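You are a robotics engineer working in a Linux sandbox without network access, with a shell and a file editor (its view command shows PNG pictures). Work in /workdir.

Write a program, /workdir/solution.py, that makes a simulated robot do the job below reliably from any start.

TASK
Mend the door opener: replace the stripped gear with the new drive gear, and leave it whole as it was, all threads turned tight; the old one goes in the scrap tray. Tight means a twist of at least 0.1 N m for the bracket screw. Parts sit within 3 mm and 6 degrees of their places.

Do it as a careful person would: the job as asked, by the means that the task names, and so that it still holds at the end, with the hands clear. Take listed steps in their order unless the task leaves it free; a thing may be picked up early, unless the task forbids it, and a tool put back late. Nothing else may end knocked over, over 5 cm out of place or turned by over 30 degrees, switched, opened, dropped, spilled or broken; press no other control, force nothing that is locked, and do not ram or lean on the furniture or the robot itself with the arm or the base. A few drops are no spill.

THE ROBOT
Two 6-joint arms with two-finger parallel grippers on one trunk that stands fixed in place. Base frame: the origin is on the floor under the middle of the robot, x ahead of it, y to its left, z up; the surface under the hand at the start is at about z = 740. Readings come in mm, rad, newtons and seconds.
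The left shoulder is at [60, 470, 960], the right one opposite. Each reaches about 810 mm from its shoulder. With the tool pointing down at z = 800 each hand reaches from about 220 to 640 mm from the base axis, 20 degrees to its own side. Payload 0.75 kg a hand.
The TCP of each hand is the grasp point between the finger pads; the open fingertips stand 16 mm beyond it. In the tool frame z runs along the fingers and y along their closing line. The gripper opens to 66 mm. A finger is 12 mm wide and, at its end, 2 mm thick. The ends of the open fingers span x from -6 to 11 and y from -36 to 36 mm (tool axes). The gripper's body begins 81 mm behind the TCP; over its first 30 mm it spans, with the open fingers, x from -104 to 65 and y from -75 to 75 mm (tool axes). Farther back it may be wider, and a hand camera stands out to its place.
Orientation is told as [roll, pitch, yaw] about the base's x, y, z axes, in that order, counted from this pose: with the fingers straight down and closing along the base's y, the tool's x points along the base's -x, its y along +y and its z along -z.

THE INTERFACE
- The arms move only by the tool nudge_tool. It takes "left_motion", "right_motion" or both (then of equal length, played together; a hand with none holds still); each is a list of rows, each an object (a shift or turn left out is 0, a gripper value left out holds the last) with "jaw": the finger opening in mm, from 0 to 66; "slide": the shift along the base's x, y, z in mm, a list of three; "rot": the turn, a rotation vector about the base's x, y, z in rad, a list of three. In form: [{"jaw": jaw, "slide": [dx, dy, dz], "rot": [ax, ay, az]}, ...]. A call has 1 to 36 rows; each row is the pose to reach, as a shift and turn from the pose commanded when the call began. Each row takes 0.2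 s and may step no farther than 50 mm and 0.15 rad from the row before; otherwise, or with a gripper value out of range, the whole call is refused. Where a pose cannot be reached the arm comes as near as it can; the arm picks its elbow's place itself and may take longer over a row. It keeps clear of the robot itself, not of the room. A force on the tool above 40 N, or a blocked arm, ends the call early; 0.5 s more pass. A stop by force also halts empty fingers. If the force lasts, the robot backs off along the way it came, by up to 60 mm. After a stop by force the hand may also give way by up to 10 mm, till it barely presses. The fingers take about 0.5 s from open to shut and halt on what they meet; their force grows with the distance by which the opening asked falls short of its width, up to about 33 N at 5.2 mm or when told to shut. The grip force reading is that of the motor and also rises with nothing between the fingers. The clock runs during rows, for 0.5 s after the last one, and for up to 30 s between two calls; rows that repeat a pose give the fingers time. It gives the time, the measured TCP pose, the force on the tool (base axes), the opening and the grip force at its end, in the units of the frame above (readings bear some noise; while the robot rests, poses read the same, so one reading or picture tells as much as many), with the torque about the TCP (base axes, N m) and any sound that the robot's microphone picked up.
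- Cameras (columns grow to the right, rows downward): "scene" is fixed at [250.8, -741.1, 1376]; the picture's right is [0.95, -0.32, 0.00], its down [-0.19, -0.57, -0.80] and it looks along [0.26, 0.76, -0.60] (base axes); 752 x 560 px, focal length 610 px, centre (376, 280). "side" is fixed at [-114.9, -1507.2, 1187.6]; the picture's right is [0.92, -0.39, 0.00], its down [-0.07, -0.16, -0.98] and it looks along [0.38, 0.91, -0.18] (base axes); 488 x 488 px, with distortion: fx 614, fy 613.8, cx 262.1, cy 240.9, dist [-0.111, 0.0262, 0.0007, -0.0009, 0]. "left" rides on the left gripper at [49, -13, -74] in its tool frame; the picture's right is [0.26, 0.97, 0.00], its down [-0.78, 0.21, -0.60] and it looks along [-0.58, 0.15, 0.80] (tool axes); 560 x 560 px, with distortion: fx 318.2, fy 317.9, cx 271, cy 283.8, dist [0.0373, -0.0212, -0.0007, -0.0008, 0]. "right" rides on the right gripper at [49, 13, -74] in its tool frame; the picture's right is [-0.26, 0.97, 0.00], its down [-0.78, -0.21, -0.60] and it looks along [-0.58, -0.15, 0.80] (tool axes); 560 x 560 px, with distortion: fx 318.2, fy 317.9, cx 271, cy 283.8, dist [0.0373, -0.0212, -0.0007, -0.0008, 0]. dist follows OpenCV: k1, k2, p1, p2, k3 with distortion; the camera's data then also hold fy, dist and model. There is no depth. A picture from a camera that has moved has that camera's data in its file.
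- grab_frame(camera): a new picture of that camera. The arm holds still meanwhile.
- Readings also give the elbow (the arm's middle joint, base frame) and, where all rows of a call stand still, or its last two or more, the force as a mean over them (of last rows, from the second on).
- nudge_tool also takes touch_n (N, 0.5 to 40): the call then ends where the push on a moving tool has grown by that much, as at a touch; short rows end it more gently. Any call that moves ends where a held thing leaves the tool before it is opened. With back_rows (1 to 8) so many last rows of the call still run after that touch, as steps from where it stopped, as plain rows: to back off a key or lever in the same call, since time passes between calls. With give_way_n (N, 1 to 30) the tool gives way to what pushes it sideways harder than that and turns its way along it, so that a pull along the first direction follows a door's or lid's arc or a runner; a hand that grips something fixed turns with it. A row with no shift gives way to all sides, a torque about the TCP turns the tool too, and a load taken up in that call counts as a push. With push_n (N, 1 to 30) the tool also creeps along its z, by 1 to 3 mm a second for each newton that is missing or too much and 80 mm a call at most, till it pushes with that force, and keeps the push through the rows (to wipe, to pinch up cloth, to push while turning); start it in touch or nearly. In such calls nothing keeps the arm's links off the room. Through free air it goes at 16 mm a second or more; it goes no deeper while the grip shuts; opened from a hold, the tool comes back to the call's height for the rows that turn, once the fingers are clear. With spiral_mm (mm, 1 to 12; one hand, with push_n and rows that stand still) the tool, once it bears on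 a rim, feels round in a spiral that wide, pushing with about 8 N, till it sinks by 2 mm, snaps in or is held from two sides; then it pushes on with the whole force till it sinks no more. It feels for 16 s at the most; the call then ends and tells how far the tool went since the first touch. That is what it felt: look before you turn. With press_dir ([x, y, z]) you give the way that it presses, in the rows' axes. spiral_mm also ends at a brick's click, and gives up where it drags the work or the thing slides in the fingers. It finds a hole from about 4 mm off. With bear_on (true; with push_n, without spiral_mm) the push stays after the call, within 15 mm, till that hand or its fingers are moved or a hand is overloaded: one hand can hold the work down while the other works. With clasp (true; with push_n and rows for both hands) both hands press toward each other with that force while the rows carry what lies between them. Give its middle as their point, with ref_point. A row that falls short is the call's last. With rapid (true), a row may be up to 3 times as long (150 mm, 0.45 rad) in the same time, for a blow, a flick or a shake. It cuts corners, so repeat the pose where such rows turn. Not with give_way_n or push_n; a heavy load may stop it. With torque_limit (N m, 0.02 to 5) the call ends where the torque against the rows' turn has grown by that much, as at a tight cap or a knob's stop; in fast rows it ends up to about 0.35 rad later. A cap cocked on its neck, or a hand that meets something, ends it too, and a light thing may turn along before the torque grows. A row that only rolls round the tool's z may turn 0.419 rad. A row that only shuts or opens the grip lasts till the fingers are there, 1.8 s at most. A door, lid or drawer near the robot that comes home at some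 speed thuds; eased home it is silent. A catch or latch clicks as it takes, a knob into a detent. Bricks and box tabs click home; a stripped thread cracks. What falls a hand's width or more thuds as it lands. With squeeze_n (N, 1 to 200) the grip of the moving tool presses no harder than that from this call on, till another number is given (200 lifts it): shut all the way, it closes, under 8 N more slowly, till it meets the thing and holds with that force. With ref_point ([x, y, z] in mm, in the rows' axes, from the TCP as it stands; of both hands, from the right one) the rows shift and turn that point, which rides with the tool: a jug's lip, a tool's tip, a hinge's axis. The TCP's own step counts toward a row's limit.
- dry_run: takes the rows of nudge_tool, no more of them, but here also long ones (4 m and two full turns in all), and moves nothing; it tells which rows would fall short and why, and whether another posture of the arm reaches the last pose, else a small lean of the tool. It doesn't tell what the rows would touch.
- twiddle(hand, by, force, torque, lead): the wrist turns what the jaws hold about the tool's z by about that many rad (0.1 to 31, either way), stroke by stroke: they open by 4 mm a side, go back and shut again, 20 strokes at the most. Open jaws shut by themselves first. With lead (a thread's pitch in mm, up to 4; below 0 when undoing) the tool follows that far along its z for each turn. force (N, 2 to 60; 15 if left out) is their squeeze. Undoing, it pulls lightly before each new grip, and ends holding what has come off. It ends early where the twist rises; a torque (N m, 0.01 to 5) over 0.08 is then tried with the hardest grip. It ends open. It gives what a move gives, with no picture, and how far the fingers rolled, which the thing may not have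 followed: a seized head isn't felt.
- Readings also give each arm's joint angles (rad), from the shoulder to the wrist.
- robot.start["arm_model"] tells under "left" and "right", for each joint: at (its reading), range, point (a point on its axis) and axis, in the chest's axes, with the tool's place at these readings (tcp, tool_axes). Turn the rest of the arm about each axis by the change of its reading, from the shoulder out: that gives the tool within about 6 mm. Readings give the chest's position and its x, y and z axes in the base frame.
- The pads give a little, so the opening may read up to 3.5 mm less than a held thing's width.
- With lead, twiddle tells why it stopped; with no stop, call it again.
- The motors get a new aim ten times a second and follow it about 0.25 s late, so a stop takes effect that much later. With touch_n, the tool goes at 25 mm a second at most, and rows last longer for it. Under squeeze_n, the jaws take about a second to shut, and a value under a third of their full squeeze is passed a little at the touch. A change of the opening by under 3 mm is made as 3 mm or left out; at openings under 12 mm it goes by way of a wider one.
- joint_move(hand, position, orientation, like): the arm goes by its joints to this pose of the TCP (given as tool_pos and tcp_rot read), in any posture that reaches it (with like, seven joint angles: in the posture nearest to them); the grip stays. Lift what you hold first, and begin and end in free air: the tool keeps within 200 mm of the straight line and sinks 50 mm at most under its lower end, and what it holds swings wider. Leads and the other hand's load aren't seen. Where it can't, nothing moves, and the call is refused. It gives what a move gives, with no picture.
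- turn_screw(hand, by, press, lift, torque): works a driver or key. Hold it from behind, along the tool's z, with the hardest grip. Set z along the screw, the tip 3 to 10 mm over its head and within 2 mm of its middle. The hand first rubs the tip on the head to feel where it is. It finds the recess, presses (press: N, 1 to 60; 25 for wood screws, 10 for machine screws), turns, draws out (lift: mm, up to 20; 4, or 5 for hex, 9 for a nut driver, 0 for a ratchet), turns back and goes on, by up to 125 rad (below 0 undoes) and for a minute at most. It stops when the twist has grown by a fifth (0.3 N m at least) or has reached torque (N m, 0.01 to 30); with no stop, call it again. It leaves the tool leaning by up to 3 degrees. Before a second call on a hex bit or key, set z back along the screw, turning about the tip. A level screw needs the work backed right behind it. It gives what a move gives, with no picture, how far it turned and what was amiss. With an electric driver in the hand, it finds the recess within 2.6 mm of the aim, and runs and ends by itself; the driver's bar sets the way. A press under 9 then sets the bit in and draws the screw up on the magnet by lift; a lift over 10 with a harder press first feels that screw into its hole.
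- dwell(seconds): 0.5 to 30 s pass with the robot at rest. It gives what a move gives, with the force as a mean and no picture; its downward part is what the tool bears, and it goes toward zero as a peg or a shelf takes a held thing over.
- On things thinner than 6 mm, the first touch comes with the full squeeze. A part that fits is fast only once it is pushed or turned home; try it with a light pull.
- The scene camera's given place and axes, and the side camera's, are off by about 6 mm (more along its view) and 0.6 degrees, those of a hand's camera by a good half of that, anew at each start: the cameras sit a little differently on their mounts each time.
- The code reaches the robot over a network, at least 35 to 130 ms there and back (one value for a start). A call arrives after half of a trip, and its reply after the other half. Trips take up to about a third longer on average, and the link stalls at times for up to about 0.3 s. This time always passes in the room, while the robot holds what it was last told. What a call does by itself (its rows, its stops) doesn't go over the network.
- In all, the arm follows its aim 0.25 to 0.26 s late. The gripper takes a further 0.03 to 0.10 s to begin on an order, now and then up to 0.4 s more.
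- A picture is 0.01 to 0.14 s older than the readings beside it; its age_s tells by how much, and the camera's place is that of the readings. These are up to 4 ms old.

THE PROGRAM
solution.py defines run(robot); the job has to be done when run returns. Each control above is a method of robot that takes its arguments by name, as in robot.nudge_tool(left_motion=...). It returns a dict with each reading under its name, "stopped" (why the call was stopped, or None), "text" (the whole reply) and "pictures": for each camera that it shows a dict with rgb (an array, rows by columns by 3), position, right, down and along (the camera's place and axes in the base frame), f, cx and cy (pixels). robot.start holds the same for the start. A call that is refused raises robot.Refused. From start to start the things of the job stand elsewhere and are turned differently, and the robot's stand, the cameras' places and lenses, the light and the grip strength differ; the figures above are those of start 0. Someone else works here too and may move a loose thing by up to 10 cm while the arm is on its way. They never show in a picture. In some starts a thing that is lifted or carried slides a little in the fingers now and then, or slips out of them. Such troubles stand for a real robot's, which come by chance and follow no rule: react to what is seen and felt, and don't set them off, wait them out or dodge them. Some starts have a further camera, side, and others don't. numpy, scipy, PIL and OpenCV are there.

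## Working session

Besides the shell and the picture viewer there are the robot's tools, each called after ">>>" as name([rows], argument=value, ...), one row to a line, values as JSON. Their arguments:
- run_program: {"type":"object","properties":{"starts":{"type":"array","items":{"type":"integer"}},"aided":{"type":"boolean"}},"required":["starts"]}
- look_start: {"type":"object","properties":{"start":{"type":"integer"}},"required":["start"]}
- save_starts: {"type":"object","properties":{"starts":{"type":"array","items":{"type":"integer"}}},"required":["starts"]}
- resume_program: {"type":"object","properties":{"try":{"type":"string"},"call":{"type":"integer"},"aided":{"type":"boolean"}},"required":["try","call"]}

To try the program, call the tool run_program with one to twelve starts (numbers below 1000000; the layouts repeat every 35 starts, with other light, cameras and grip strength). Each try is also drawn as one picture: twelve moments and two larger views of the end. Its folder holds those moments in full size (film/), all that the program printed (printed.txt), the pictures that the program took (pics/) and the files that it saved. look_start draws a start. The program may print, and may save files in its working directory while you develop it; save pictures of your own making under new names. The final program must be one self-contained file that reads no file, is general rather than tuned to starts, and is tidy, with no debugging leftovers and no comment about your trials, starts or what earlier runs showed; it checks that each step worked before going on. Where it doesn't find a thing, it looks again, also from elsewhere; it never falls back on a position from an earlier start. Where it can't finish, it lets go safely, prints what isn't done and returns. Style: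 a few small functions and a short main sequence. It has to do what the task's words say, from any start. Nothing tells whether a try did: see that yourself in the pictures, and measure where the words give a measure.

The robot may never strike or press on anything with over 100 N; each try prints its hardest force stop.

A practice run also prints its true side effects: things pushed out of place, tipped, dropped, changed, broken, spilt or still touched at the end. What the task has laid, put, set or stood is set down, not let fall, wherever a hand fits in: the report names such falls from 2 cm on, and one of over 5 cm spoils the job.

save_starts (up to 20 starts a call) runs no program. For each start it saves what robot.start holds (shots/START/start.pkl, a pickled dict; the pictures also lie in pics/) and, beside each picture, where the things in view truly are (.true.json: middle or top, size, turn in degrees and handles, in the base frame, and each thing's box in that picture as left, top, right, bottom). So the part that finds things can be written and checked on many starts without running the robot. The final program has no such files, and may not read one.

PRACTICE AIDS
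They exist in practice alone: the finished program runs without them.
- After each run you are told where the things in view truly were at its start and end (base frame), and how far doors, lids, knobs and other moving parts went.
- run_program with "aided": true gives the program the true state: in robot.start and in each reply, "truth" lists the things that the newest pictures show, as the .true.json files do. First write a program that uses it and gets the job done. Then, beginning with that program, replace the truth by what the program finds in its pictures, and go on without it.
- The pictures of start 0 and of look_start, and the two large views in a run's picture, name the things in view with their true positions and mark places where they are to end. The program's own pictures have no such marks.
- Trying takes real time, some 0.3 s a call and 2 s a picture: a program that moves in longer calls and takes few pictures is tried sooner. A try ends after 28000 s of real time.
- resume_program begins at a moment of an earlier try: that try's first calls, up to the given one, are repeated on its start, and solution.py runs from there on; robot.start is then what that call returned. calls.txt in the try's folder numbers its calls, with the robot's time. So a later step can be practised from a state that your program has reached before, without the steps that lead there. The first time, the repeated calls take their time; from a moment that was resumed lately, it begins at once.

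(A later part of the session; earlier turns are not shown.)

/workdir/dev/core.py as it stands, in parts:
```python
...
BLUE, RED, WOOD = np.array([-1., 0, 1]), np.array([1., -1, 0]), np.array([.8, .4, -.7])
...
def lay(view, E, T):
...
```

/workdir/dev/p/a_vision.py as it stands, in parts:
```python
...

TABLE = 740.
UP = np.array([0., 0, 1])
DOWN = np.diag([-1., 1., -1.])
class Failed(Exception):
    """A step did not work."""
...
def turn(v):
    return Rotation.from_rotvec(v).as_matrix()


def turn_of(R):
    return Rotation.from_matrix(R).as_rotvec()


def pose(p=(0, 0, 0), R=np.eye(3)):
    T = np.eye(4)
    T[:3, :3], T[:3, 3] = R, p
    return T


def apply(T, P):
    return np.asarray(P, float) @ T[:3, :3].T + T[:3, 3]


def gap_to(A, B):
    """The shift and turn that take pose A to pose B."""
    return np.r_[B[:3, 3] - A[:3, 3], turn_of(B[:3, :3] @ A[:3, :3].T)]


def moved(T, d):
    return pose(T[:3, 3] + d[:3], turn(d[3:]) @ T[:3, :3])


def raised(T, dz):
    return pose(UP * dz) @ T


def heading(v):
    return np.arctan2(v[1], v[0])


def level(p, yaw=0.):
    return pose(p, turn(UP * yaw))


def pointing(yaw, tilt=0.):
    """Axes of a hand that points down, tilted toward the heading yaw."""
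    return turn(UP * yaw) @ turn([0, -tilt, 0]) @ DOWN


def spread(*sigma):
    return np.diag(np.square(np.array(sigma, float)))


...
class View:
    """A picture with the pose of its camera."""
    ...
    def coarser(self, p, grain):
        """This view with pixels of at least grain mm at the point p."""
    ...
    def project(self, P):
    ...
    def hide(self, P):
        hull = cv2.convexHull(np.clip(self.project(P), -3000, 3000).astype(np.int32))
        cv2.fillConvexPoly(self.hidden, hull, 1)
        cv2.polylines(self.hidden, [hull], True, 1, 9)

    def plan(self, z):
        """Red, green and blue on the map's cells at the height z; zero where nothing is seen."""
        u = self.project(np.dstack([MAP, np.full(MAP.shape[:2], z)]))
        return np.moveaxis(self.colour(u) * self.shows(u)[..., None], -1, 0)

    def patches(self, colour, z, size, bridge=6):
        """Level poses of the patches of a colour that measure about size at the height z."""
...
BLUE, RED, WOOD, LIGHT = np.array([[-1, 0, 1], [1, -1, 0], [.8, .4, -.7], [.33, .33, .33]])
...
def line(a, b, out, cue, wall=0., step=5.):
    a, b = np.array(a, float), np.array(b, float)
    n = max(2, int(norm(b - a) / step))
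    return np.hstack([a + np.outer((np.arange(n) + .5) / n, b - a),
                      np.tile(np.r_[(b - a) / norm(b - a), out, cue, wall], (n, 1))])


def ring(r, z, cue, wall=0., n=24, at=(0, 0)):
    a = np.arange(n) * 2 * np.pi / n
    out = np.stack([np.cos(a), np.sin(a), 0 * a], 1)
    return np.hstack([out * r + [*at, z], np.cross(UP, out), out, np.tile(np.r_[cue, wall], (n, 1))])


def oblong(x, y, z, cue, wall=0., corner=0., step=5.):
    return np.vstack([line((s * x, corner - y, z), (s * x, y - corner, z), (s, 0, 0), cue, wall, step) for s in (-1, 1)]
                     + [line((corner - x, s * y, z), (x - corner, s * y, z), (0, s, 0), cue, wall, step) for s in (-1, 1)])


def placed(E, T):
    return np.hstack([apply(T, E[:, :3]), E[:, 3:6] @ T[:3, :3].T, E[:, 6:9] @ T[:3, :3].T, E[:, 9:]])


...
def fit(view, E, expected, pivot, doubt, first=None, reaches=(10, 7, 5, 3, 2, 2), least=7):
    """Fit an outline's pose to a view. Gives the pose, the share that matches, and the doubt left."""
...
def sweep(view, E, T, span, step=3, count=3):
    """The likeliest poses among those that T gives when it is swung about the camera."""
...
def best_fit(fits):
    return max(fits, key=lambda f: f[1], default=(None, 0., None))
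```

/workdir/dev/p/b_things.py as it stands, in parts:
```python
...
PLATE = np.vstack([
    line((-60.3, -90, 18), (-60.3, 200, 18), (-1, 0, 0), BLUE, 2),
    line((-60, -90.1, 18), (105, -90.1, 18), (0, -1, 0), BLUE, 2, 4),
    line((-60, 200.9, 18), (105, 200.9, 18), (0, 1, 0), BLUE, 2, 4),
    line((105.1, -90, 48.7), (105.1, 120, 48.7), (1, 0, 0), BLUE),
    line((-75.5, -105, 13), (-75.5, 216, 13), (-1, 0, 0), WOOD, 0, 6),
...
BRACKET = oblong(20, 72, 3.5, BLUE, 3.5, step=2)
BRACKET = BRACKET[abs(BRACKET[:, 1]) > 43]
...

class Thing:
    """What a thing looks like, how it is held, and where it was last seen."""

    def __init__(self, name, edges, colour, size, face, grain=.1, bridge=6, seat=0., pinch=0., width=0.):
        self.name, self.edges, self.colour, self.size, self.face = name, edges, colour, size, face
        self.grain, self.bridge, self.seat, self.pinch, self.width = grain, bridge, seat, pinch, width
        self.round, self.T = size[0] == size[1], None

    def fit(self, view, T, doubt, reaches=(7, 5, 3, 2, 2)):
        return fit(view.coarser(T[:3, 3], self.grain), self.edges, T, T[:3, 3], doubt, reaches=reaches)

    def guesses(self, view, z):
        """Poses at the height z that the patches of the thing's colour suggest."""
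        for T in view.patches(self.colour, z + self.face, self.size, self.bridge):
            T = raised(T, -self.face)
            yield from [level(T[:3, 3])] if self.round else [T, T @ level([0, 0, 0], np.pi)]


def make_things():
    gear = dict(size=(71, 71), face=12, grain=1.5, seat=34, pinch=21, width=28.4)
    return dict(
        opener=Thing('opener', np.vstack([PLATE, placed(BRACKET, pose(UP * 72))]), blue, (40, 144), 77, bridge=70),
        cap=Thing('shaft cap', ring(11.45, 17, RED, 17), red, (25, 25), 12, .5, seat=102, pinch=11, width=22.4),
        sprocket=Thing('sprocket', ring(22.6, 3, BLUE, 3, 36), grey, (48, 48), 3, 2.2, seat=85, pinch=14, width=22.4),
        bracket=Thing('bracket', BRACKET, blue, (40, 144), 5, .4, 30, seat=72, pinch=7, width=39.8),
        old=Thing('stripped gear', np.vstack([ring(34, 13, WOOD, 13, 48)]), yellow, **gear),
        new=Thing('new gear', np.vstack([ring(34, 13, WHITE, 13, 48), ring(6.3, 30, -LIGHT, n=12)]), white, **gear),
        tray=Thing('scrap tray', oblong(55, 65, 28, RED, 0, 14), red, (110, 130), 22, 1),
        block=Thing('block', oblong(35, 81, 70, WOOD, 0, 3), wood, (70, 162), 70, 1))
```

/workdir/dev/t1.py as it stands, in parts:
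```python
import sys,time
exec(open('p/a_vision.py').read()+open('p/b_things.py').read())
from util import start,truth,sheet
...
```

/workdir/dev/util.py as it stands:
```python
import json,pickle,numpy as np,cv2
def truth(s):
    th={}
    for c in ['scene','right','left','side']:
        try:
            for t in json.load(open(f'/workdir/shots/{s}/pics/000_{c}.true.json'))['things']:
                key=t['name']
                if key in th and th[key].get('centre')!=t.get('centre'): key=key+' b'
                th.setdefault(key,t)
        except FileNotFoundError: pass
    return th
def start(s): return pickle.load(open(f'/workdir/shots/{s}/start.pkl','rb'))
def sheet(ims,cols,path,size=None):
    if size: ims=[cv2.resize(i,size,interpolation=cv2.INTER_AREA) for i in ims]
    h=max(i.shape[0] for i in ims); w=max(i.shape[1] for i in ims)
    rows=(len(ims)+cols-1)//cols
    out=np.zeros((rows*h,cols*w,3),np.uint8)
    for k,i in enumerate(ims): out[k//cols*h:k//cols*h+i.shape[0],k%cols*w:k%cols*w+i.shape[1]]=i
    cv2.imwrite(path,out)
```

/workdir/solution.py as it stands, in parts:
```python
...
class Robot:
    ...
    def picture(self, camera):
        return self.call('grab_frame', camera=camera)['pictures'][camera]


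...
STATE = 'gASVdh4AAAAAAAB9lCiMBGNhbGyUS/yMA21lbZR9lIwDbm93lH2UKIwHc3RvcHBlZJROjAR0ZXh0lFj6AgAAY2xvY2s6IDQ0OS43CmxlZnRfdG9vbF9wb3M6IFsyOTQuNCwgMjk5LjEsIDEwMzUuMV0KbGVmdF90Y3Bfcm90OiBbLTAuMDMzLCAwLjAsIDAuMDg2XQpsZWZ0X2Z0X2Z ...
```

View /workdir/dev/a.png

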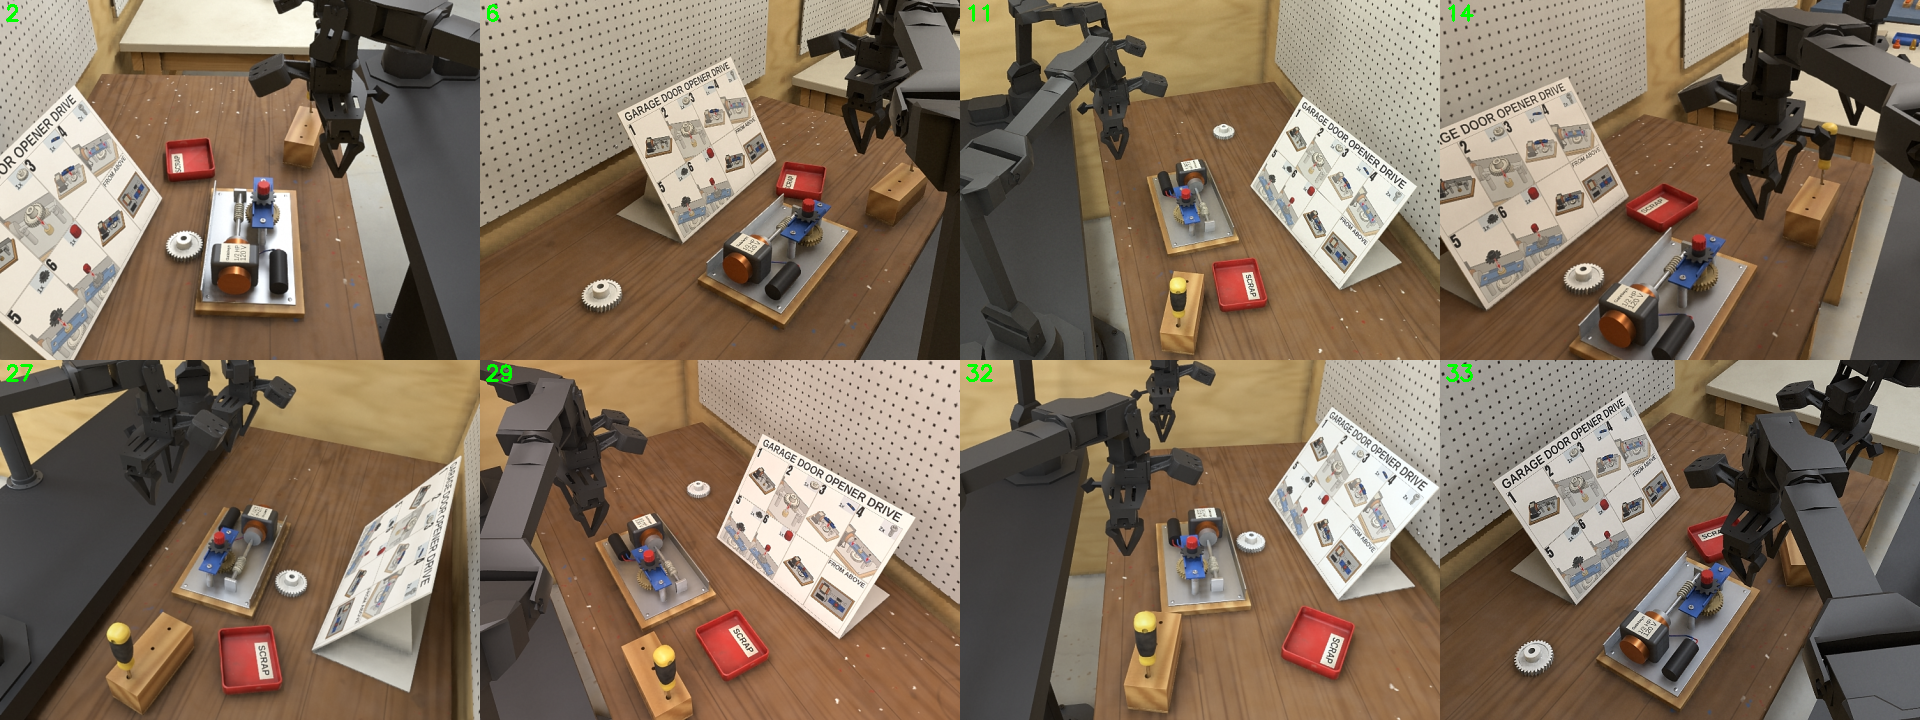

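```bash
cd /workdir/dev; cat > p/c_arm.py <<'E'
# ---------------------------------------------------------------- the arms

PINCH = np.array([2., 0, 10])
FINGERS = np.array([(2, 28, 8, 9), (2, -28, 8, 9), (2, 0, 8, 9), (0, 38, -30, 22), (0, -38, -30, 22)], float)
BODY = np.array([(0, 50, -85, 28), (0, -50, -85, 28), (49, 0, -80, 28), (-80, 0, -105, 28), (-45, 0, -110, 28),
                 (0, 0, -135, 45), (0, 0, -195, 42)], float)


def finger_outline(gap):
    parts = []
    for s in (-1, 1):
        near, far = np.array([8.9, s * (gap / 2 + 1.3), 16]), np.array([-1.2, s * gap / 2, 16])
        back, flank = np.array([-14.7, s * 4.1, -40]), np.array([4., s * 9.05, -20])
        parts += [line(far + [1, 0, 0], far + [9, 0, 0], (0, -s, 0), -LIGHT, 0, .5),
                  line(far + .05 * back, far + .9 * back, (0, -s, 0), -LIGHT, 0, 2.5),
                  line(near + .1 * flank, near + .8 * flank, (1, 0, .5), -LIGHT, 0, 1.6)]
    return np.vstack(parts)


def finger_bulk(gap, side):
    corners = np.array([(-1.2, 0, 16), (8.9, 0, 16), (8.9, 1.5, 16), (-27, 7, -55), (17, 7, -55), (18, 24, -30),
                        (-20, 40, -45)])
    return (corners + [0, gap / 2, 0]) * [1, side, 1]


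class Arm:
    """An arm's model, that model's errors as learnt from pictures, and the arm's moves."""
    JOINTS = [0, 1, 3, 4, 5, 6]
    FRICTION = np.array([.003, .015, .003, .002, .002, .002])
    REACH = 592

    def __init__(self, bench, name):
        self.bench, self.name, self.side = bench, name, 1 if name == 'left' else -1
        model, chest = bench.now['arm_model'][name], np.array(bench.now['chest position'])
        self.zero, axes, points = (np.array(model[key])[self.JOINTS] for key in ('at', 'axis', 'point'))
        self.axes, self.points = axes / norm(axes, axis=1)[:, None], points + chest
        self.rest = pose(model['tcp'] + chest, turn(turn_of(np.transpose(model['tool_axes']))))
        self.shoulder = self.points[1]
        self.mount = inv(self.reading()) @ View(bench.now['pictures'][name]).T
        self.bias, self.doubt = np.zeros(9), spread(.02, .04, .04, .06, .05, .02, 10, 10, 4)
        self.sag, self.seen_at = np.array([0, .018, .006, 0, 0, 0]), self.joints()
        self.aim, self.load = None, None
        self.home = pose((300, 400 * self.side, 1060), pointing(0))

    def get(self, key):
        return np.array(self.bench.now[f'{self.name}_{key}'])

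    def joints(self):
        return self.get('joint angles')[self.JOINTS]

    def wrist(self):
        return self.joints()[5] * np.sign(self.axes[5] @ self.rest[:3, 2])

    def reading(self):
        return pose(self.get('tool_pos'), Rotation.from_euler('xyz', self.get('tcp_rot')).as_matrix() @ DOWN)

    def forward(self, q):
        """The model's tool pose and Jacobian at the joint angles q."""
        T, axes, points = np.eye(4), [], []
        for axis, point, R in zip(self.axes, self.points, turn(self.axes * (q - self.zero)[:, None])):
            axes.append(T[:3, :3] @ axis)
            points.append(apply(T, point))
            T = T @ pose(point - R @ point, R)
        T = T @ self.rest
        return T, np.vstack([np.cross(axes, T[:3, 3] - points).T, np.transpose(axes)])

    def reading_at(self, q):
        return self.forward(q)[0] @ inv(self.forward(self.joints())[0]) @ self.reading()

    def joints_at(self, reading, q):
        T = reading @ inv(self.reading()) @ self.forward(self.joints())[0]
        for _ in range(60):
            now, J = self.forward(q)
            d = np.linalg.solve(J, gap_to(now, T))
            q = q + d / max(1., abs(d).max() / .3)
            q[2] = max(q[2], .05)
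            if abs(d).max() < 1e-5:
                return q
        raise Failed('a place is out of reach')

    def true(self, q=None):
        """Where the tool really is at the joint readings q."""
        return pose(self.bias[6:]) @ self.reading_at((self.joints() if q is None else q) + self.bias[:6])

    def solve(self, T, q, shoulder=None):
        """Joint readings for the true pose T; with the shoulder's angle given, the tool's lean gives way."""
        q = self.joints_at(pose(-self.bias[6:]) @ T, q + self.bias[:6]) - self.bias[:6]
        if shoulder is not None:
            q[1], weight = shoulder, np.array([1, 1, 1, 30, 30, 30.])
            for _ in range(4):
                J = np.delete(self.forward(q + self.bias[:6])[1], 1, 1) * weight[:, None]
                q += np.insert(np.linalg.lstsq(J, gap_to(self.true(q), T) * weight, rcond=None)[0], 1, 0)
        return q

    # seeing

    def calibrate(self):
        """Correct the camera's mount from the outline of the fingers."""
        view, E = View(self.bench.picture(self.name), self.mount), finger_outline(self.get('finger_gap'))
        T, good, _ = best_fit(fit(view, E, np.eye(4), PINCH, spread(5, 5, 5, .005, .005, .005),
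                                  pose(apply(T, PINCH) - PINCH), least=4) for T in sweep(view, E, np.eye(4), 40, 2))
        say('calibrate', self.name, T[:3, 3], good)  #D
        if good > .85:
            self.mount = inv(T) @ self.mount
        return good > .85

    def view(self):
        """A new picture. Where it shows the opener, that corrects the arm's model."""
        view, opener = View(self.bench.picture(self.name), self.true() @ self.mount), self.bench.opener
        for side in (-1, 1):
            view.hide(apply(self.true(), finger_bulk(self.get('finger_gap'), side)))
        view.located = opener.T is not None and self.locate(view, opener.edges, opener.T)
        self.bench.note(self, view)  #D
        return view

    def locate(self, view, E, where):
        q, tool = self.joints(), self.true()
        drift = .0005 + abs(q - self.seen_at)[[0, 1, 2, 2, 2, 5]] * [.012, .012, .012, .012, .012, .0024]
        doubt = self.doubt + spread(*drift, .2, .2, .2)
        H = np.hstack([self.forward(q + self.bias[:6])[1], np.eye(6)[:, :3]])
        S = H @ doubt @ H.T + spread(.1, .1, .1, .001, .001, .001)
        firsts = sweep(view, E, where, 60, 3, 4) if np.trace(S[:3, :3]) > 16 else []
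        T, good, left = best_fit(fit(view, E, where, tool[:3, 3], S, first) for first in firsts + [where])
        target, gain = where @ inv(T) @ tool, doubt @ H.T @ inv(S)
        say('  locate', self.name, gap_to(tool, target)[:3], np.degrees(gap_to(tool, target)[3:]), good, np.sqrt(np.diag(left))[:3])  #D
        if good < .45:
            return False
        for _ in range(3):
            self.bias = self.bias + gain @ gap_to(self.true(), target)
        self.doubt, self.seen_at = doubt - gain @ (S - left) @ gain.T, q
        view.T = self.true() @ self.mount
        return True

    # planning

    def stretch(self, T):
        """From the shoulder to the wrist."""
        return T[:3, 3] - 200 * T[:3, 2] - self.shoulder

    def twist(self, T):
        """The hand's yaw, counted from the arm's own heading."""
        return heading(turn(-UP * heading(self.stretch(T))) @ np.cross(T[:3, 1], UP))

    def between(self, A, B, shares):
        """Poses on the straight way from A to B, turning the way that the wrist can."""
        yaw = UP * (self.twist(B) - self.twist(A) + heading(self.stretch(B)) - heading(self.stretch(A)))
        lean = turn_of(turn(-yaw) @ B[:3, :3] @ A[:3, :3].T)
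        return [pose(A[:3, 3] * (1 - s) + B[:3, 3] * s, turn(yaw * s) @ turn(lean * s) @ A[:3, :3]) for s in shares]

    def within_reach(self, T):
        v = self.stretch(T)
        excess = 1 - np.sqrt((self.REACH - 12) ** 2 - v[2] ** 2) / norm(v[:2])
        return pose(-max(excess, 0) * v * [1, 1, 0]) @ T

    def clearance(self, T, whole=True):
        """How far the forearm and the hand stay from all things; if whole, also the fingers and their load."""
        v = self.stretch(T)
        rise = UP - v * v[2] / (v @ v)
        elbow = v / 2 + rise / norm(rise) * np.sqrt(max(303 ** 2 - v @ v / 4, 0))
        balls = np.vstack([BODY, FINGERS]) if whole else BODY
        if whole and self.load:
            balls = np.vstack([balls, np.pad(apply(self.load.held, self.load.bulk), ((0, 0), (0, 1)))])
        P = np.vstack([apply(T, balls[:, :3]), self.shoulder + np.linspace(v, elbow, 7)])
        return (self.bench.distance(P, self.load) - np.r_[balls[:, 3], np.full(7, 32)]).min()

    def room(self, T, whole=True):
        return min(self.clearance(T, whole), 3 * (self.REACH - norm(self.stretch(T))))

    def over(self, T, least=30):
        """The lowest pose above T from which the hand can move sideways."""
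        return next((raised(T, h) for h in range(least, 220, 5) if self.clearance(raised(T, h)) > 10), raised(T, least))

    def route(self, A, B):
        """The lowest clear way from A to B."""
        best, enough = (-np.inf, None), min(self.room(A) - 1, self.room(B) - 1, 15)
        for z in range(TABLE + 40, 1120, 30):
            stops = [A, *(self.within_reach(raised(T, z - T[2, 3])) for T in (A, B) if T[2, 3] < z), B]
            room = min(self.room(T) for P, Q in zip(stops, stops[1:])
                       for T in self.between(P, Q, np.linspace(0, 1, 3 + int(norm(gap_to(P, Q)[:3]) / 20))))
            best = max(best, (room, stops), key=lambda way: way[0])
            if room >= enough:
                break
        say('  route', self.name, [T[:3, 3].round() for T in best[1]], 'room', best[0], enough)  #D
        return best[1][1:]

    # moving

    def sync(self):
        """Command the pose that the arm is in, so that the commanded pose is known."""
        self.aim = self.reading_at(self.joints() - self.sag)
        self.bench.call('joint_move', hand=self.name, position=self.aim[:3, 3].tolist(),
                        orientation=Rotation.from_matrix(self.aim[:3, :3] @ DOWN).as_euler('xyz').tolist(),
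                        like=np.insert(self.joints(), 2, 0).tolist())

    def send(self, steps, jaw=None, **options):
        """Play shifts and turns from the commanded pose. Tells whether they ran to their end."""
        grip = {} if jaw is None else {'jaw': jaw}
        rows = [dict(slide=d[:3].tolist(), rot=d[3:].tolist(), **grip) for d in steps]
        stopped = self.bench.call('nudge_tool', **{self.name + '_motion': rows}, **options)['stopped']
        self.aim = moved(self.aim, steps[-1])
        if stopped:
            say('STOPPED', stopped, self.true()[:3, 3], self.get('finger_gap'))  #D
            self.sync()
        return not stopped

    def go(self, T, step=25., stiff=False, free=True):
        """Move straight to the true pose T, leading each joint by its sag and friction."""
        start, now = self.joints(), self.true()
        half = self.between(now, T, [.5])[0]
        n = int(max(1, np.ceil(norm(gap_to(now, T)[:3]) / step), np.ceil(norm(gap_to(now, half)[3:]) / .055)))
        shares = np.r_[.5, 1:n, n - .3, n - .08, n] / n if n > 1 else [1]
        aims, q, way = [], start, np.zeros(6)
        for P in self.between(now, T, shares):
            last, q = q, self.solve(P, q, start[1] if stiff else None)
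            way = np.clip(way + (q - last) / .004, -1, 1)
            aims.append(self.reading_at(q - self.sag + self.FRICTION * way))
        if not self.follow(aims + aims[-1:]):
            return False
        if free:
            off = self.joints() - self.joints_at(self.aim, self.joints())
            slid = (abs(way) == 1) & ((self.joints() - start) * way > .005)
            seen = np.where(slid, off + self.FRICTION * way, np.clip(self.sag, off - self.FRICTION, off + self.FRICTION))
            self.sag = self.sag + .3 * (seen - self.sag)
        return True

    def follow(self, aims):
        return all(self.send([gap_to(self.aim, A) for A in aims[k:k + 24]]) for k in range(0, len(aims), 24))

    def settle(self, T, tolerance=1., tries=3):
        for _ in range(tries):
            d = gap_to(self.true(), T)
            if norm(d[:3] * [1, 1, .6]) > tolerance or norm(d[3:]) > .025:
                self.go(T, stiff=abs(self.solve(T, self.joints())[1] - self.joints()[1]) < .015)

    def travel(self, T):
        """Go to T round all that is known to stand in the way. The other arm makes room first."""
        for arm in self.bench.arms:
            if arm is not self and arm.true()[1, 3] * arm.side < 350:
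                arm.travel_alone(arm.home)
        self.travel_alone(T)

    def travel_alone(self, T):
        for stop in self.route(self.true(), T):
            if not self.go(stop, 25 if self.load else 35):
                raise Failed(f'the {self.name} arm was stopped on its way')

    def roll(self, angle, wait=0, **options):
        n = int(np.ceil(abs(angle) / .4)) or 1
        return self.send([np.r_[0, 0, 0, self.aim[:3, 2] * angle * k / n] for k in [0] * wait + [*range(1, n + 1)]],
                         **options)

    def jaw(self, gap, rows=2, **options):
        return self.send([np.zeros(6)] * rows, gap, **options)

    def press(self, way, force, depth):
        """Push along way in small steps until the tool bears that force or has been led that deep."""
        for _ in range(int(depth / 3)):
            if -self.get('ft_force') @ way > force:
                break
            self.send([np.r_[way * 3, 0, 0, 0]])
        return -self.get('ft_force') @ way > force
E
sed -i 's/^TABLE = 740\./TABLE = 740/' p/a_vision.py
cat > p/harness.py <<'E'


# ---- development harness
import base64, pickle, traceback, time
np.set_printoptions(precision=2, suppress=True, linewidth=220)
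DEV = {}


def say(*a):
    print('%4d %5.0f' % (DEV['n'], DEV['bench'].now['clock']), *[('%.2f' % x if isinstance(x, float) else x) for x in a])


def tell(bench, *names):
    """truth as the newest reply has it"""
    for t in DEV.get('truth', []):
        if any(n in t['name'] for n in names):
            say('   *', t['name'], t.get('centre'), t.get('yaw'), t.get('tilt'))


def run(robot):
    import copy
    states, log, notes = {}, [], []
    DEV['n'] = 0

    def keep(step):
        b = DEV['bench']
        robot_, b.robot = b.robot, None
        now, b.now = b.now, {k: v for k, v in b.now.items() if k != 'pictures'}
        states[DEV['n']] = pickle.dumps((step, DEV['n'], dump(b)))
        b.robot, b.now = robot_, now

    def dump(b):
        things = {k: {a: getattr(t, a) for a in ('T', 'held', 'extra') if hasattr(t, a)} for k, t in b.things.items()}
        arms = [{k: v for k, v in a.__dict__.items() if k not in ('bench', 'load')} for a in b.arms]
        loads = [[k for k, t in b.things.items() if t is a.load] for a in b.arms]
        return things, arms, loads, np.packbits(b.table), b.now

    plain = Bench.call

    def call(self, name, **kw):
        DEV['n'] += 1
        reply = plain(self, name, **kw)
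        if 'truth' in reply:
            DEV['truth'] = reply['truth']
        log.append((DEV['n'], name, kw, {k: v for k, v in reply.items() if k != 'pictures'}))
        return reply

    def note(self, arm, view):
        pic = dict(rgb=cv2.imencode('.png', view.rgb.astype(np.uint8))[1], f=view.f, c=view.c, dist=view.dist, T=view.T,
                   hidden=np.packbits(view.hidden))
        notes.append(dict(n=DEV['n'], cam=arm.name if arm else 'scene', pic=pic, tool=arm.true() if arm else None,
                          gap=arm.get('finger_gap') if arm else None, truth=DEV.get('truth'),
                          things={k: (t.T, t.held) for k, t in self.things.items()}))
    Bench.call, Bench.note = call, note
    first = 0
    if STATE:
        first, DEV['n'], (things, arms, loads, table, now) = pickle.loads(base64.b64decode(STATE))
        init, Arm.__init__ = Arm.__init__, lambda self, bench, name: None
        bench = Bench(robot)
        for k, d in things.items():
            bench.things[k].__dict__.update(d)
        for a, d, load in zip(bench.arms, arms, loads):
            a.__dict__.update(d, bench=bench, load=bench.things[load[0]] if load else None)
        bench.table = np.unpackbits(table)[:bench.table.size].reshape(bench.table.shape).astype(bool)
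        if 'left_tool_pos' not in bench.now:
            bench.now = now
    else:
        bench = Bench(robot)
    DEV['bench'] = bench
    k = first
    try:
        steps = plan(bench)
        for k, (text, action, *args) in enumerate(steps):
            if first <= k < LAST:
                keep(k)
                say('##', k, text)
                t0 = time.process_time()
                action(bench, *args)
        k = min(LAST, len(steps))
        keep(k)
        say('## end', k, 'cpu', time.process_time())
        if 'extra' in globals():
            extra(bench)
    except Exception:
        print(traceback.format_exc()[-1200:])
        say('## FAILED in', k)
    finally:
        pickle.dump(log, open('log.pkl', 'wb'))
        pickle.dump(notes, open('notes.pkl', 'wb'))
        pickle.dump(states, open('states.pkl', 'wb'))
E
cat > mp.py <<'E'
"""mp.py [last=N] [from=RUN:STEP] [x=extra] [final]"""
import sys,pickle,base64,glob,re
o=dict(a.split('=') if '=' in a else (a,1) for a in sys.argv[1:]); state=None
src='\n\n'.join(open(f).read().rstrip('\n')+'\n' for f in sorted(glob.glob('/workdir/dev/p/[a-y]_*.py')))
if 'final' in o:
    src=''.join(l for l in src.splitlines(True) if not l.rstrip().endswith('#D'))+'\n\n'+open('/workdir/dev/p/z_run.py').read()
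else:
    if 'from' in o:
        r,k=map(int,o['from'].split(':')); d=glob.glob(f'/workdir/runs/{r:03d}_*')[0]
        n,s=[(n,s) for n,s in pickle.load(open(d+'/states.pkl','rb')).items() if pickle.loads(s)[0]==k][0]
        state=base64.b64encode(s).decode(); print('resume',d.split('/')[-1],'call',n)
    if 'x' in o: src+='\n\n'+open(f"/workdir/dev/{o['x']}.py").read()
    src+=open('/workdir/dev/p/harness.py').read()+f"\nSTATE = {state!r}\nLAST = {o.get('last',99)}\n"
open(o.get('out','/workdir/solution.py'),'w').write(src); compile(src,'s','exec')
E
```

```text
(no output)
```

```bash
cd /workdir/dev; python3 - <<'E'
s=open('p/b_things.py').read()
a=s.index('class Thing')
s=s[:a]+'''class Thing:
    """What a thing looks like, how it is held, and where it is."""

    def __init__(self, name, edges, colour, size, face, grain=.1, bridge=6, boxes=None, seat=0, pinch=0, width=0):
        self.name, self.edges, self.colour, self.size, self.face = name, edges, colour, size[:2], face
        self.grain, self.bridge, self.seat, self.pinch, self.width = grain, bridge, seat, pinch, width
        x, y, z = np.array(size) / [2, 2, 1]
        self.boxes = np.array(boxes or [(-x, -y, 0, x, y, z)], float)
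        self.round = x == y
        self.bulk = np.array([(a * x, b * y, 0) for a in (-1, 0, 1) for b in (-1, -.5, 0, .5, 1)
                              if not self.round or a * a + b * b < 1.3])
        self.T = self.held = None

    def fit(self, view, T, doubt, reaches=(7, 5, 3, 2, 2)):
        return fit(view.coarser(T[:3, 3], self.grain), self.edges, T, T[:3, 3], doubt, reaches=reaches)

    def guesses(self, view, z):
        """Poses at the height z that the patches of the thing's colour suggest."""
        for T in view.patches(self.colour, z + self.face, self.size, self.bridge):
            T = raised(T, -self.face)
            yield from [level(T[:3, 3])] if self.round else [T, T @ level([0, 0, 0], np.pi)]


def make_things():
    gear = dict(size=(71, 71, 30), face=12, grain=1.5, seat=34, pinch=22, width=28.4)
    frame = [(-76, -106, 0, 119, 217, 20), (98, -90, 0, 108, 200, 50), (0, 85, 0, 90, 200, 92),
             (-55, 95, 0, -5, 195, 55), (-22, -72, 0, 22, 72, 82), (-25, -25, 0, 25, 25, 119)]
    return dict(
        opener=Thing('opener', np.vstack([PLATE, placed(BRACKET, pose(UP * 72))]), blue, (40, 144, 0), 77, bridge=70,
                     boxes=frame),
        cap=Thing('shaft cap', ring(11.45, 17, RED, 17), red, (25, 25, 17), 12, .5, seat=102, pinch=11, width=22.4),
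        sprocket=Thing('sprocket', ring(22.6, 3, BLUE, 3, 36), grey, (48, 48, 17), 3, 2.2, seat=85, pinch=14, width=22.4),
        bracket=Thing('bracket', BRACKET, blue, (40, 144, 14), 5, .4, 30, seat=72, pinch=7, width=39.8),
        old=Thing('stripped gear', np.vstack([ring(34, 13, WOOD, 13, 48)]), yellow, **gear),
        new=Thing('new gear', np.vstack([ring(34, 13, WHITE, 13, 48), ring(6.3, 30, -LIGHT, n=12)]), white, **gear),
        tray=Thing('scrap tray', oblong(55, 65, 28, RED, 0, 14), red, (110, 130, 28), 22, 1),
        block=Thing('block', oblong(35, 81, 70, WOOD, 0, 3), wood, (70, 162, 70), 70, 1,
                    boxes=[(-35, -81, 0, 35, 81, 70), (-28, -88, 0, 28, -32, 212)]))
'''
open('p/b_things.py','w').write(s)
E
cat > p/d_bench.py <<'E'
# ---------------------------------------------------------------- the bench

class Bench:
    """The robot, the things before it, and the bare table as far as it has been seen."""

    def __init__(self, robot):
        self.robot, self.now, self.things = robot, robot.start, make_things()
        self.__dict__.update(self.things)
        self.left, self.right = self.arms = Arm(self, 'left'), Arm(self, 'right')
        self.table = np.zeros(MAP.shape[:2], bool)

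    def call(self, name, **arguments):
        reply = getattr(self.robot, name)(**arguments)
        if 'left_tool_pos' in reply:
            self.now = reply
        return reply

    def picture(self, camera):
        return self.call('grab_frame', camera=camera)['pictures'][camera]

    def distance(self, P, *ignored):
        """How far the points P are from the nearest thing."""
        least = np.full(len(P), 999.)
        for thing in self.things.values():
            if thing.T is not None and thing not in ignored:
                p = ((P - thing.T[:3, 3]) @ thing.T[:3, :3])[:, None]
                d = np.maximum(thing.boxes[:, :3] - p, p - thing.boxes[:, 3:])
                least = np.minimum(least, (norm(np.maximum(d, 0), axis=2) + np.minimum(d.max(2), 0)).min(1))
        return least
E
cat > p/y_main.py <<'E'
def survey(b):
    for arm in b.arms:
        arm.sync()
        arm.go(pose(arm.true()[:3, 3] * [1, 1, 0] + UP * 1060, pointing(0)), 35)
        arm.go(arm.home, 35)
        arm.calibrate()
    b.note(None, View(b.picture('scene')))
    for arm in b.arms:
        for y in (400, 130):
            for tilt in (0, .55):
                arm.travel(pose((330, y * arm.side, 1050), pointing(0, tilt)))
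                arm.view()
    b.right.travel(b.right.home)


def plan(b):
    return [('survey', survey)]
E
python3 mp.py
```

```text
(no output)
```

>>> run_program(starts=[2,6,14,22], aided=true)

```text
start 2: the program ran to its end; ended at 35 s after 27 calls; force stops 0; side effects: none; picture: runs/034_start2/film.png
truly, at the start (base frame, mm): new drive gear middle [603.0, 124.0, 755.0], turned 151.0 degrees; bearing bracket middle [450.0, 60.0, 818.0], turned -90.0 degrees; chain sprocket middle [450.0, 60.0, 833.0], turned -90.0 degrees; bracket screw middle [450.0, 118.0, 811.0], turned -90.0 degrees; bracket screw middle [450.0, 2.0, 811.0], turned -90.0 degrees; shaft cap middle [450.0, 60.0, 851.0], turned -90.0 degrees; stripped gear middle [450.0, 60.0, 789.0], turned -90.0 degrees; scrap tray inside top [627.0, -147.0, 744.0], turned 11.0 degrees; cross screwdriver middle [332.0, -287.0, 848.0], turned -124.0 degrees; screw block middle [346.0, -225.0, 775.0], turned -106.0 degrees; scrap tray middle [627.0, -147.0, 754.0], turned -79.0 degrees
truly, at the end (base frame, mm): new drive gear middle [603.0, 124.0, 755.0], turned 151.0 degrees; bearing bracket middle [450.0, 60.0, 818.0], turned -90.0 degrees; chain sprocket middle [450.0, 60.0, 833.0], turned -90.0 degrees; bracket screw middle [450.0, 118.0, 811.0], turned -90.0 degrees; bracket screw middle [450.0, 2.0, 811.0], turned -90.0 degrees; shaft cap middle [450.0, 60.0, 851.0], turned -90.0 degrees; stripped gear middle [450.0, 60.0, 789.0], turned -90.0 degrees; scrap tray inside top [627.0, -147.0, 744.0], turned 11.0 degrees; cross screwdriver middle [332.0, -287.0, 848.0], turned -124.0 degrees; screw block middle [346.0, -225.0, 775.0], turned -106.0 degrees
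   0     0 ## 0 survey
   4     4 calibrate left [-3.98  0.06  2.52] 1.00
   8     9 calibrate right [-4.25  3.02  2.76] 0.67
   9     9   route left [array([ 298.,  401., 1064.]), array([ 330.,  400., 1050.])] room 568.90 15
  11    10   route left [array([ 330.,  402., 1047.]), array([ 330.,  400., 1050.])] room 571.44 15
  13    13   route left [array([ 328.,  400., 1055.]), array([ 330.,  130., 1050.])] room 209.67 15
  15    16   route left [array([ 328.,  128., 1044.]), array([ 330.,  130., 1050.])] room 209.36 15
  17    19   route left [array([ 328.,  129., 1051.]), array([ 300.,  400., 1060.])] room 397.35 15
  18    22   route right [array([ 297., -400., 1065.]), array([ 330., -400., 1050.])] room 568.90 15
  20    24   route right [array([ 329., -400., 1046.]), array([ 330., -400., 1050.])] room 575.42 15
  22    26   route right [array([ 329., -400., 1057.]), array([ 330., -130., 1050.])] room 209.67 15
  24    29   route right [array([ 331., -130., 1043.]), array([ 330., -130., 1050.])] room 211.83 15
  26    32   route right [array([ 330., -130., 1052.]), array([ 300., -400., 1060.])] room 395.53 15
  27    35 ## end 1 cpu 1.11

start 6: the program ran to its end; ended at 38 s after 27 calls; force stops 0; side effects: none; picture: runs/034_start6/film.png
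truly, at the start (base frame, mm): new drive gear middle [635.0, 357.0, 755.0], turned 88.0 degrees; bearing bracket middle [400.0, 10.0, 818.0], turned -90.0 degrees; chain sprocket middle [400.0, 10.0, 833.0], turned -90.0 degrees; bracket screw middle [400.0, 68.0, 811.0], turned -90.0 degrees; bracket screw middle [400.0, -48.0, 811.0], turned -90.0 degrees; shaft cap middle [400.0, 10.0, 851.0], turned -90.0 degrees; stripped gear middle [400.0, 10.0, 789.0], turned -90.0 degrees; scrap tray inside top [520.0, -204.0, 744.0], turned 21.0 degrees; cross screwdriver middle [294.0, -321.0, 848.0], turned -114.0 degrees; screw block middle [299.0, -258.0, 775.0], turned -96.0 degrees; scrap tray middle [520.0, -204.0, 754.0], turned -69.0 degrees; leaflet middle [719.0, -56.0, 873.0], turned -87.0 degrees
truly, at the end (base frame, mm): new drive gear middle [635.0, 357.0, 755.0], turned 88.0 degrees; bearing bracket middle [400.0, 10.0, 818.0], turned -90.0 degrees; chain sprocket middle [400.0, 10.0, 833.0], turned -90.0 degrees; bracket screw middle [400.0, 68.0, 811.0], turned -90.0 degrees; bracket screw middle [400.0, -48.0, 811.0], turned -90.0 degrees; shaft cap middle [400.0, 10.0, 851.0], turned -90.0 degrees; stripped gear middle [400.0, 10.0, 789.0], turned -90.0 degrees; scrap tray inside top [520.0, -204.0, 744.0], turned 21.0 degrees; cross screwdriver middle [294.0, -321.0, 848.0], turned -114.0 degrees; screw block middle [299.0, -258.0, 775.0], turned -96.0 degrees; scrap tray middle [520.0, -204.0, 754.0], turned -69.0 degrees
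   0     0 ## 0 survey
   4     5 calibrate left [-3.76  0.3  -2.52] 1.00
   8    11 calibrate right [2.64 1.42 0.51] 1.00
   9    11   route left [array([ 298.,  401., 1064.]), array([ 330.,  400., 1050.])] room 568.75 15
  11    12   route left [array([ 329.,  400., 1047.]), array([ 330.,  400., 1050.])] room 572.78 15
  13    15   route left [array([ 328.,  400., 1055.]), array([ 330.,  130., 1050.])] room 209.71 15
  15    18   route left [array([ 331.,  130., 1044.]), array([ 330.,  130., 1050.])] room 211.00 15
  17    21   route left [array([ 329.,  130., 1051.]), array([ 300.,  400., 1060.])] room 397.80 15
  18    24   route right [array([ 298., -401., 1064.]), array([ 330., -400., 1050.])] room 568.64 15
  20    26   route right [array([ 329., -400., 1047.]), array([ 330., -400., 1050.])] room 572.46 15
  22    28   route right [array([ 329., -400., 1056.]), array([ 330., -130., 1050.])] room 209.32 15
  24    32   route right [array([ 331., -129., 1044.]), array([ 330., -130., 1050.])] room 211.50 15
  26    34   route right [array([ 330., -129., 1051.]), array([ 300., -400., 1060.])] room 396.08 15
  27    37 ## end 1 cpu 1.10

start 14: the program ran to its end; ended at 36 s after 27 calls; force stops 0; side effects: none; picture: runs/034_start14/film.png
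truly, at the start (base frame, mm): new drive gear middle [644.0, 134.0, 755.0], turned 132.0 degrees; bearing bracket middle [450.0, 60.0, 818.0], turned -90.0 degrees; chain sprocket middle [450.0, 60.0, 833.0], turned -90.0 degrees; bracket screw middle [450.0, 118.0, 811.0], turned -90.0 degrees; bracket screw middle [450.0, 2.0, 811.0], turned -90.0 degrees; shaft cap middle [450.0, 60.0, 851.0], turned -90.0 degrees; stripped gear middle [450.0, 60.0, 789.0], turned -90.0 degrees; scrap tray inside top [632.0, -132.0, 744.0], turned -12.0 degrees; cross screwdriver middle [331.0, -310.0, 848.0], turned -109.0 degrees; screw block middle [329.0, -247.0, 775.0], turned -91.0 degrees
truly, at the end (base frame, mm): new drive gear middle [644.0, 134.0, 755.0], turned 132.0 degrees; bearing bracket middle [450.0, 60.0, 818.0], turned -90.0 degrees; chain sprocket middle [450.0, 60.0, 833.0], turned -90.0 degrees; bracket screw middle [450.0, 118.0, 811.0], turned -90.0 degrees; bracket screw middle [450.0, 2.0, 811.0], turned -90.0 degrees; shaft cap middle [450.0, 60.0, 851.0], turned -90.0 degrees; stripped gear middle [450.0, 60.0, 789.0], turned -90.0 degrees; scrap tray inside top [632.0, -132.0, 744.0], turned -12.0 degrees; cross screwdriver middle [331.0, -310.0, 848.0], turned -109.0 degrees; screw block middle [329.0, -247.0, 775.0], turned -91.0 degrees
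   0     0 ## 0 survey
   4     5 calibrate left [-1.79 -0.66  2.47] 0.98
   8    10 calibrate right [-5.15 -2.48 -1.43] 1.00
   9    10   route left [array([ 299.,  401., 1065.]), array([ 330.,  400., 1050.])] room 569.10 15
  11    11   route left [array([ 329.,  401., 1047.]), array([ 330.,  400., 1050.])] room 572.05 15
  13    14   route left [array([ 328.,  400., 1055.]), array([ 330.,  130., 1050.])] room 209.82 15
  15    17   route left [array([ 330.,  129., 1044.]), array([ 330.,  130., 1050.])] room 212.61 15
  17    20   route left [array([ 330.,  129., 1051.]), array([ 300.,  400., 1060.])] room 395.08 15
  18    23   route right [array([ 298., -400., 1064.]), array([ 330., -400., 1050.])] room 569.10 15
  20    24   route right [array([ 329., -401., 1046.]), array([ 330., -400., 1050.])] room 577.53 15
  22    27   route right [array([ 328., -401., 1055.]), array([ 330., -130., 1050.])] room 209.82 15
  24    30   route right [array([ 331., -130., 1043.]), array([ 330., -130., 1050.])] room 214.01 15
  26    33   route right [array([ 329., -129., 1051.]), array([ 300., -400., 1060.])] room 394.68 15
  27    36 ## end 1 cpu 1.09

start 22: the program ran to its end; ended at 37 s after 27 calls; force stops 0; side effects: none; picture: runs/034_start22/film.png
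truly, at the start (base frame, mm): new drive gear middle [487.0, 181.0, 755.0], turned -106.0 degrees; bearing bracket middle [450.0, -140.0, 818.0], turned -90.0 degrees; chain sprocket middle [450.0, -140.0, 833.0], turned -90.0 degrees; bracket screw middle [450.0, -82.0, 811.0], turned -90.0 degrees; bracket screw middle [450.0, -198.0, 811.0], turned -90.0 degrees; shaft cap middle [450.0, -140.0, 851.0], turned -90.0 degrees; stripped gear middle [450.0, -140.0, 789.0], turned -90.0 degrees; scrap tray inside top [562.0, -351.0, 744.0], turned -17.0 degrees; cross screwdriver middle [384.0, -501.0, 848.0], turned -78.0 degrees; screw block middle [349.0, -447.0, 775.0], turned -60.0 degrees
truly, at the end (base frame, mm): new drive gear middle [487.0, 181.0, 755.0], turned -106.0 degrees; bearing bracket middle [450.0, -140.0, 818.0], turned -90.0 degrees; chain sprocket middle [450.0, -140.0, 833.0], turned -90.0 degrees; bracket screw middle [450.0, -82.0, 811.0], turned -90.0 degrees; bracket screw middle [450.0, -198.0, 811.0], turned -90.0 degrees; shaft cap middle [450.0, -140.0, 851.0], turned -90.0 degrees; stripped gear middle [450.0, -140.0, 789.0], turned -90.0 degrees; scrap tray inside top [562.0, -351.0, 744.0], turned -17.0 degrees; cross screwdriver middle [384.0, -501.0, 848.0], turned -78.0 degrees; screw block middle [349.0, -447.0, 775.0], turned -60.0 degrees; scrap tray middle [562.0, -351.0, 754.0], turned -107.0 degrees
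   0     0 ## 0 survey
   4     5 calibrate left [-0.31  1.76  0.59] 1.00
   8    11 calibrate right [ 1.42 -1.36 -3.78] 1.00
   9    11   route left [array([ 298.,  400., 1065.]), array([ 330.,  400., 1050.])] room 568.93 15
  11    13   route left [array([ 329.,  400., 1048.]), array([ 330.,  400., 1050.])] room 572.98 15
  13    16   route left [array([ 328.,  400., 1055.]), array([ 330.,  130., 1050.])] room 209.85 15
  15    19   route left [array([ 330.,  130., 1044.]), array([ 330.,  130., 1050.])] room 215.26 15
  17    21   route left [array([ 330.,  129., 1051.]), array([ 300.,  400., 1060.])] room 395.59 15
  18    24   route right [array([ 298., -401., 1063.]), array([ 330., -400., 1050.])] room 568.83 15
  20    25   route right [array([ 329., -400., 1045.]), array([ 330., -400., 1050.])] room 575.86 15
  22    28   route right [array([ 328., -400., 1055.]), array([ 330., -130., 1050.])] room 209.46 15
  24    31   route right [array([ 330., -131., 1044.]), array([ 330., -130., 1050.])] room 214.24 15
  26    34   route right [array([ 329., -128., 1051.]), array([ 300., -400., 1060.])] room 393.45 15
  27    37 ## end 1 cpu 1.16
```

```bash
cd /workdir/dev; python3 - <<'E'
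s=open('p/harness.py').read()
s=s.replace("""    print('%4d %5.0f' % (DEV['n'], DEV['bench'].now['clock']), *[('%.2f' % x if isinstance(x, float) else x) for x in a])
""","""    a = ['%4d %5.0f' % (DEV['n'], DEV['bench'].now['clock']), *[('%.2f' % x if isinstance(x, float) else x) for x in a]]
    print(*a, file=open('say.txt', 'a'))
    if str(a[1]).startswith(('## end', '## FAIL')):
        print(*a)
""").replace("print(traceback.format_exc()[-1200:])","print(traceback.format_exc()[-500:]); say(traceback.format_exc())")
open('p/harness.py','w').write(s)
E
cat > nt.py <<'E'
import pickle,glob,sys
exec(''.join(open(f).read()+'\n' for f in sorted(glob.glob('/workdir/dev/p/[a-y]_*.py'))))
from util import sheet,truth,start
np.set_printoptions(precision=2,suppress=True,linewidth=220)
def say(*a): pass
def rundirs(r): return sorted(glob.glob(f'/workdir/runs/{r:03d}_*'))
def rundir(r,s=None): return [d for d in rundirs(r) if s is None or d.endswith(f'start{s}')][0]
def load(d):
    out=[]
    for n in pickle.load(open(d+'/notes.pkl','rb')):
        p=n['pic']; v=View.__new__(View); v.rgb=cv2.imdecode(p['rgb'],1).astype(np.float32); v.img=cv2.GaussianBlur(v.rgb,(0,0),.8)
        v.f,v.c,v.dist,v.T=p['f'],p['c'],p['dist'],p['T']; v.hidden=np.unpackbits(p['hidden'])[:v.rgb[...,0].size].reshape(v.rgb.shape[:2])
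        v.n,v.cam,v.tool,v.gap,v.truth,v.things=n['n'],n['cam'],n['tool'],n['gap'],n['truth'],n['things']; out.append(v)
    return out
def bgr(v): return v.rgb.astype(np.uint8)[...,::-1].copy()
def draw(v,E,T,im=None,col=(0,255,0),k=1):
    im=bgr(v) if im is None else im
    for u in lay(v,E,T)[1]: cv2.circle(im,tuple(((u+.5)*k).astype(int).clip(-9999,9999)),1,col,-1)
    return im
def label(im,t): cv2.putText(im,str(t),(4,18),0,.6,(255,0,255),2); return im
def top(v,c,z,half,px=400,step=10):
    g=np.linspace(-half,half,px); X,Y=np.meshgrid(g,-g); P=np.stack([X+c[0],Y+c[1],0*X+z],-1); u=v.project(P).astype(np.float32)
    im=cv2.remap(v.rgb,u[...,0],u[...,1],cv2.INTER_CUBIC).clip(0,255).astype(np.uint8)[...,::-1].copy()
    for a in np.arange(-(half//step)*step,half,step):
        for b in np.arange(-(half//step)*step,half,step):
            cv2.circle(im,(int((a+half)/2/half*(px-1)+.5),int((b+half)/2/half*(px-1)+.5)),2 if a==0 or b==0 else 1,(0,255,0),-1)
    return im
E
python3 - <<'E'
import sys; sys.path.insert(0,'/workdir/dev')
from nt import *
ims=[]
for s in (2,22):
    V=load(rundir(34,s)); ims+=[cv2.resize(bgr(v),(300,300),interpolation=cv2.INTER_AREA) for v in V[:1]+V[2:3]+V[5:]]
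sheet(ims,6,'/workdir/dev/a.png')
E
ls /workdir/runs/034_start2/pics
```

```text
000_left.json
000_left.png
000_right.json
000_right.png
000_scene.json
000_scene.png
000_side.json
000_side.png
004_left.json
004_left.png
009_right.json
009_right.png
010_scene.json
010_scene.png
012_left.json
012_left.png
014_left.json
014_left.png
017_left.json
017_left.png
019_left.json
019_left.png
023_right.json
023_right.png
025_right.json
025_right.png
028_right.json
028_right.png
030_right.json
030_right.png
```

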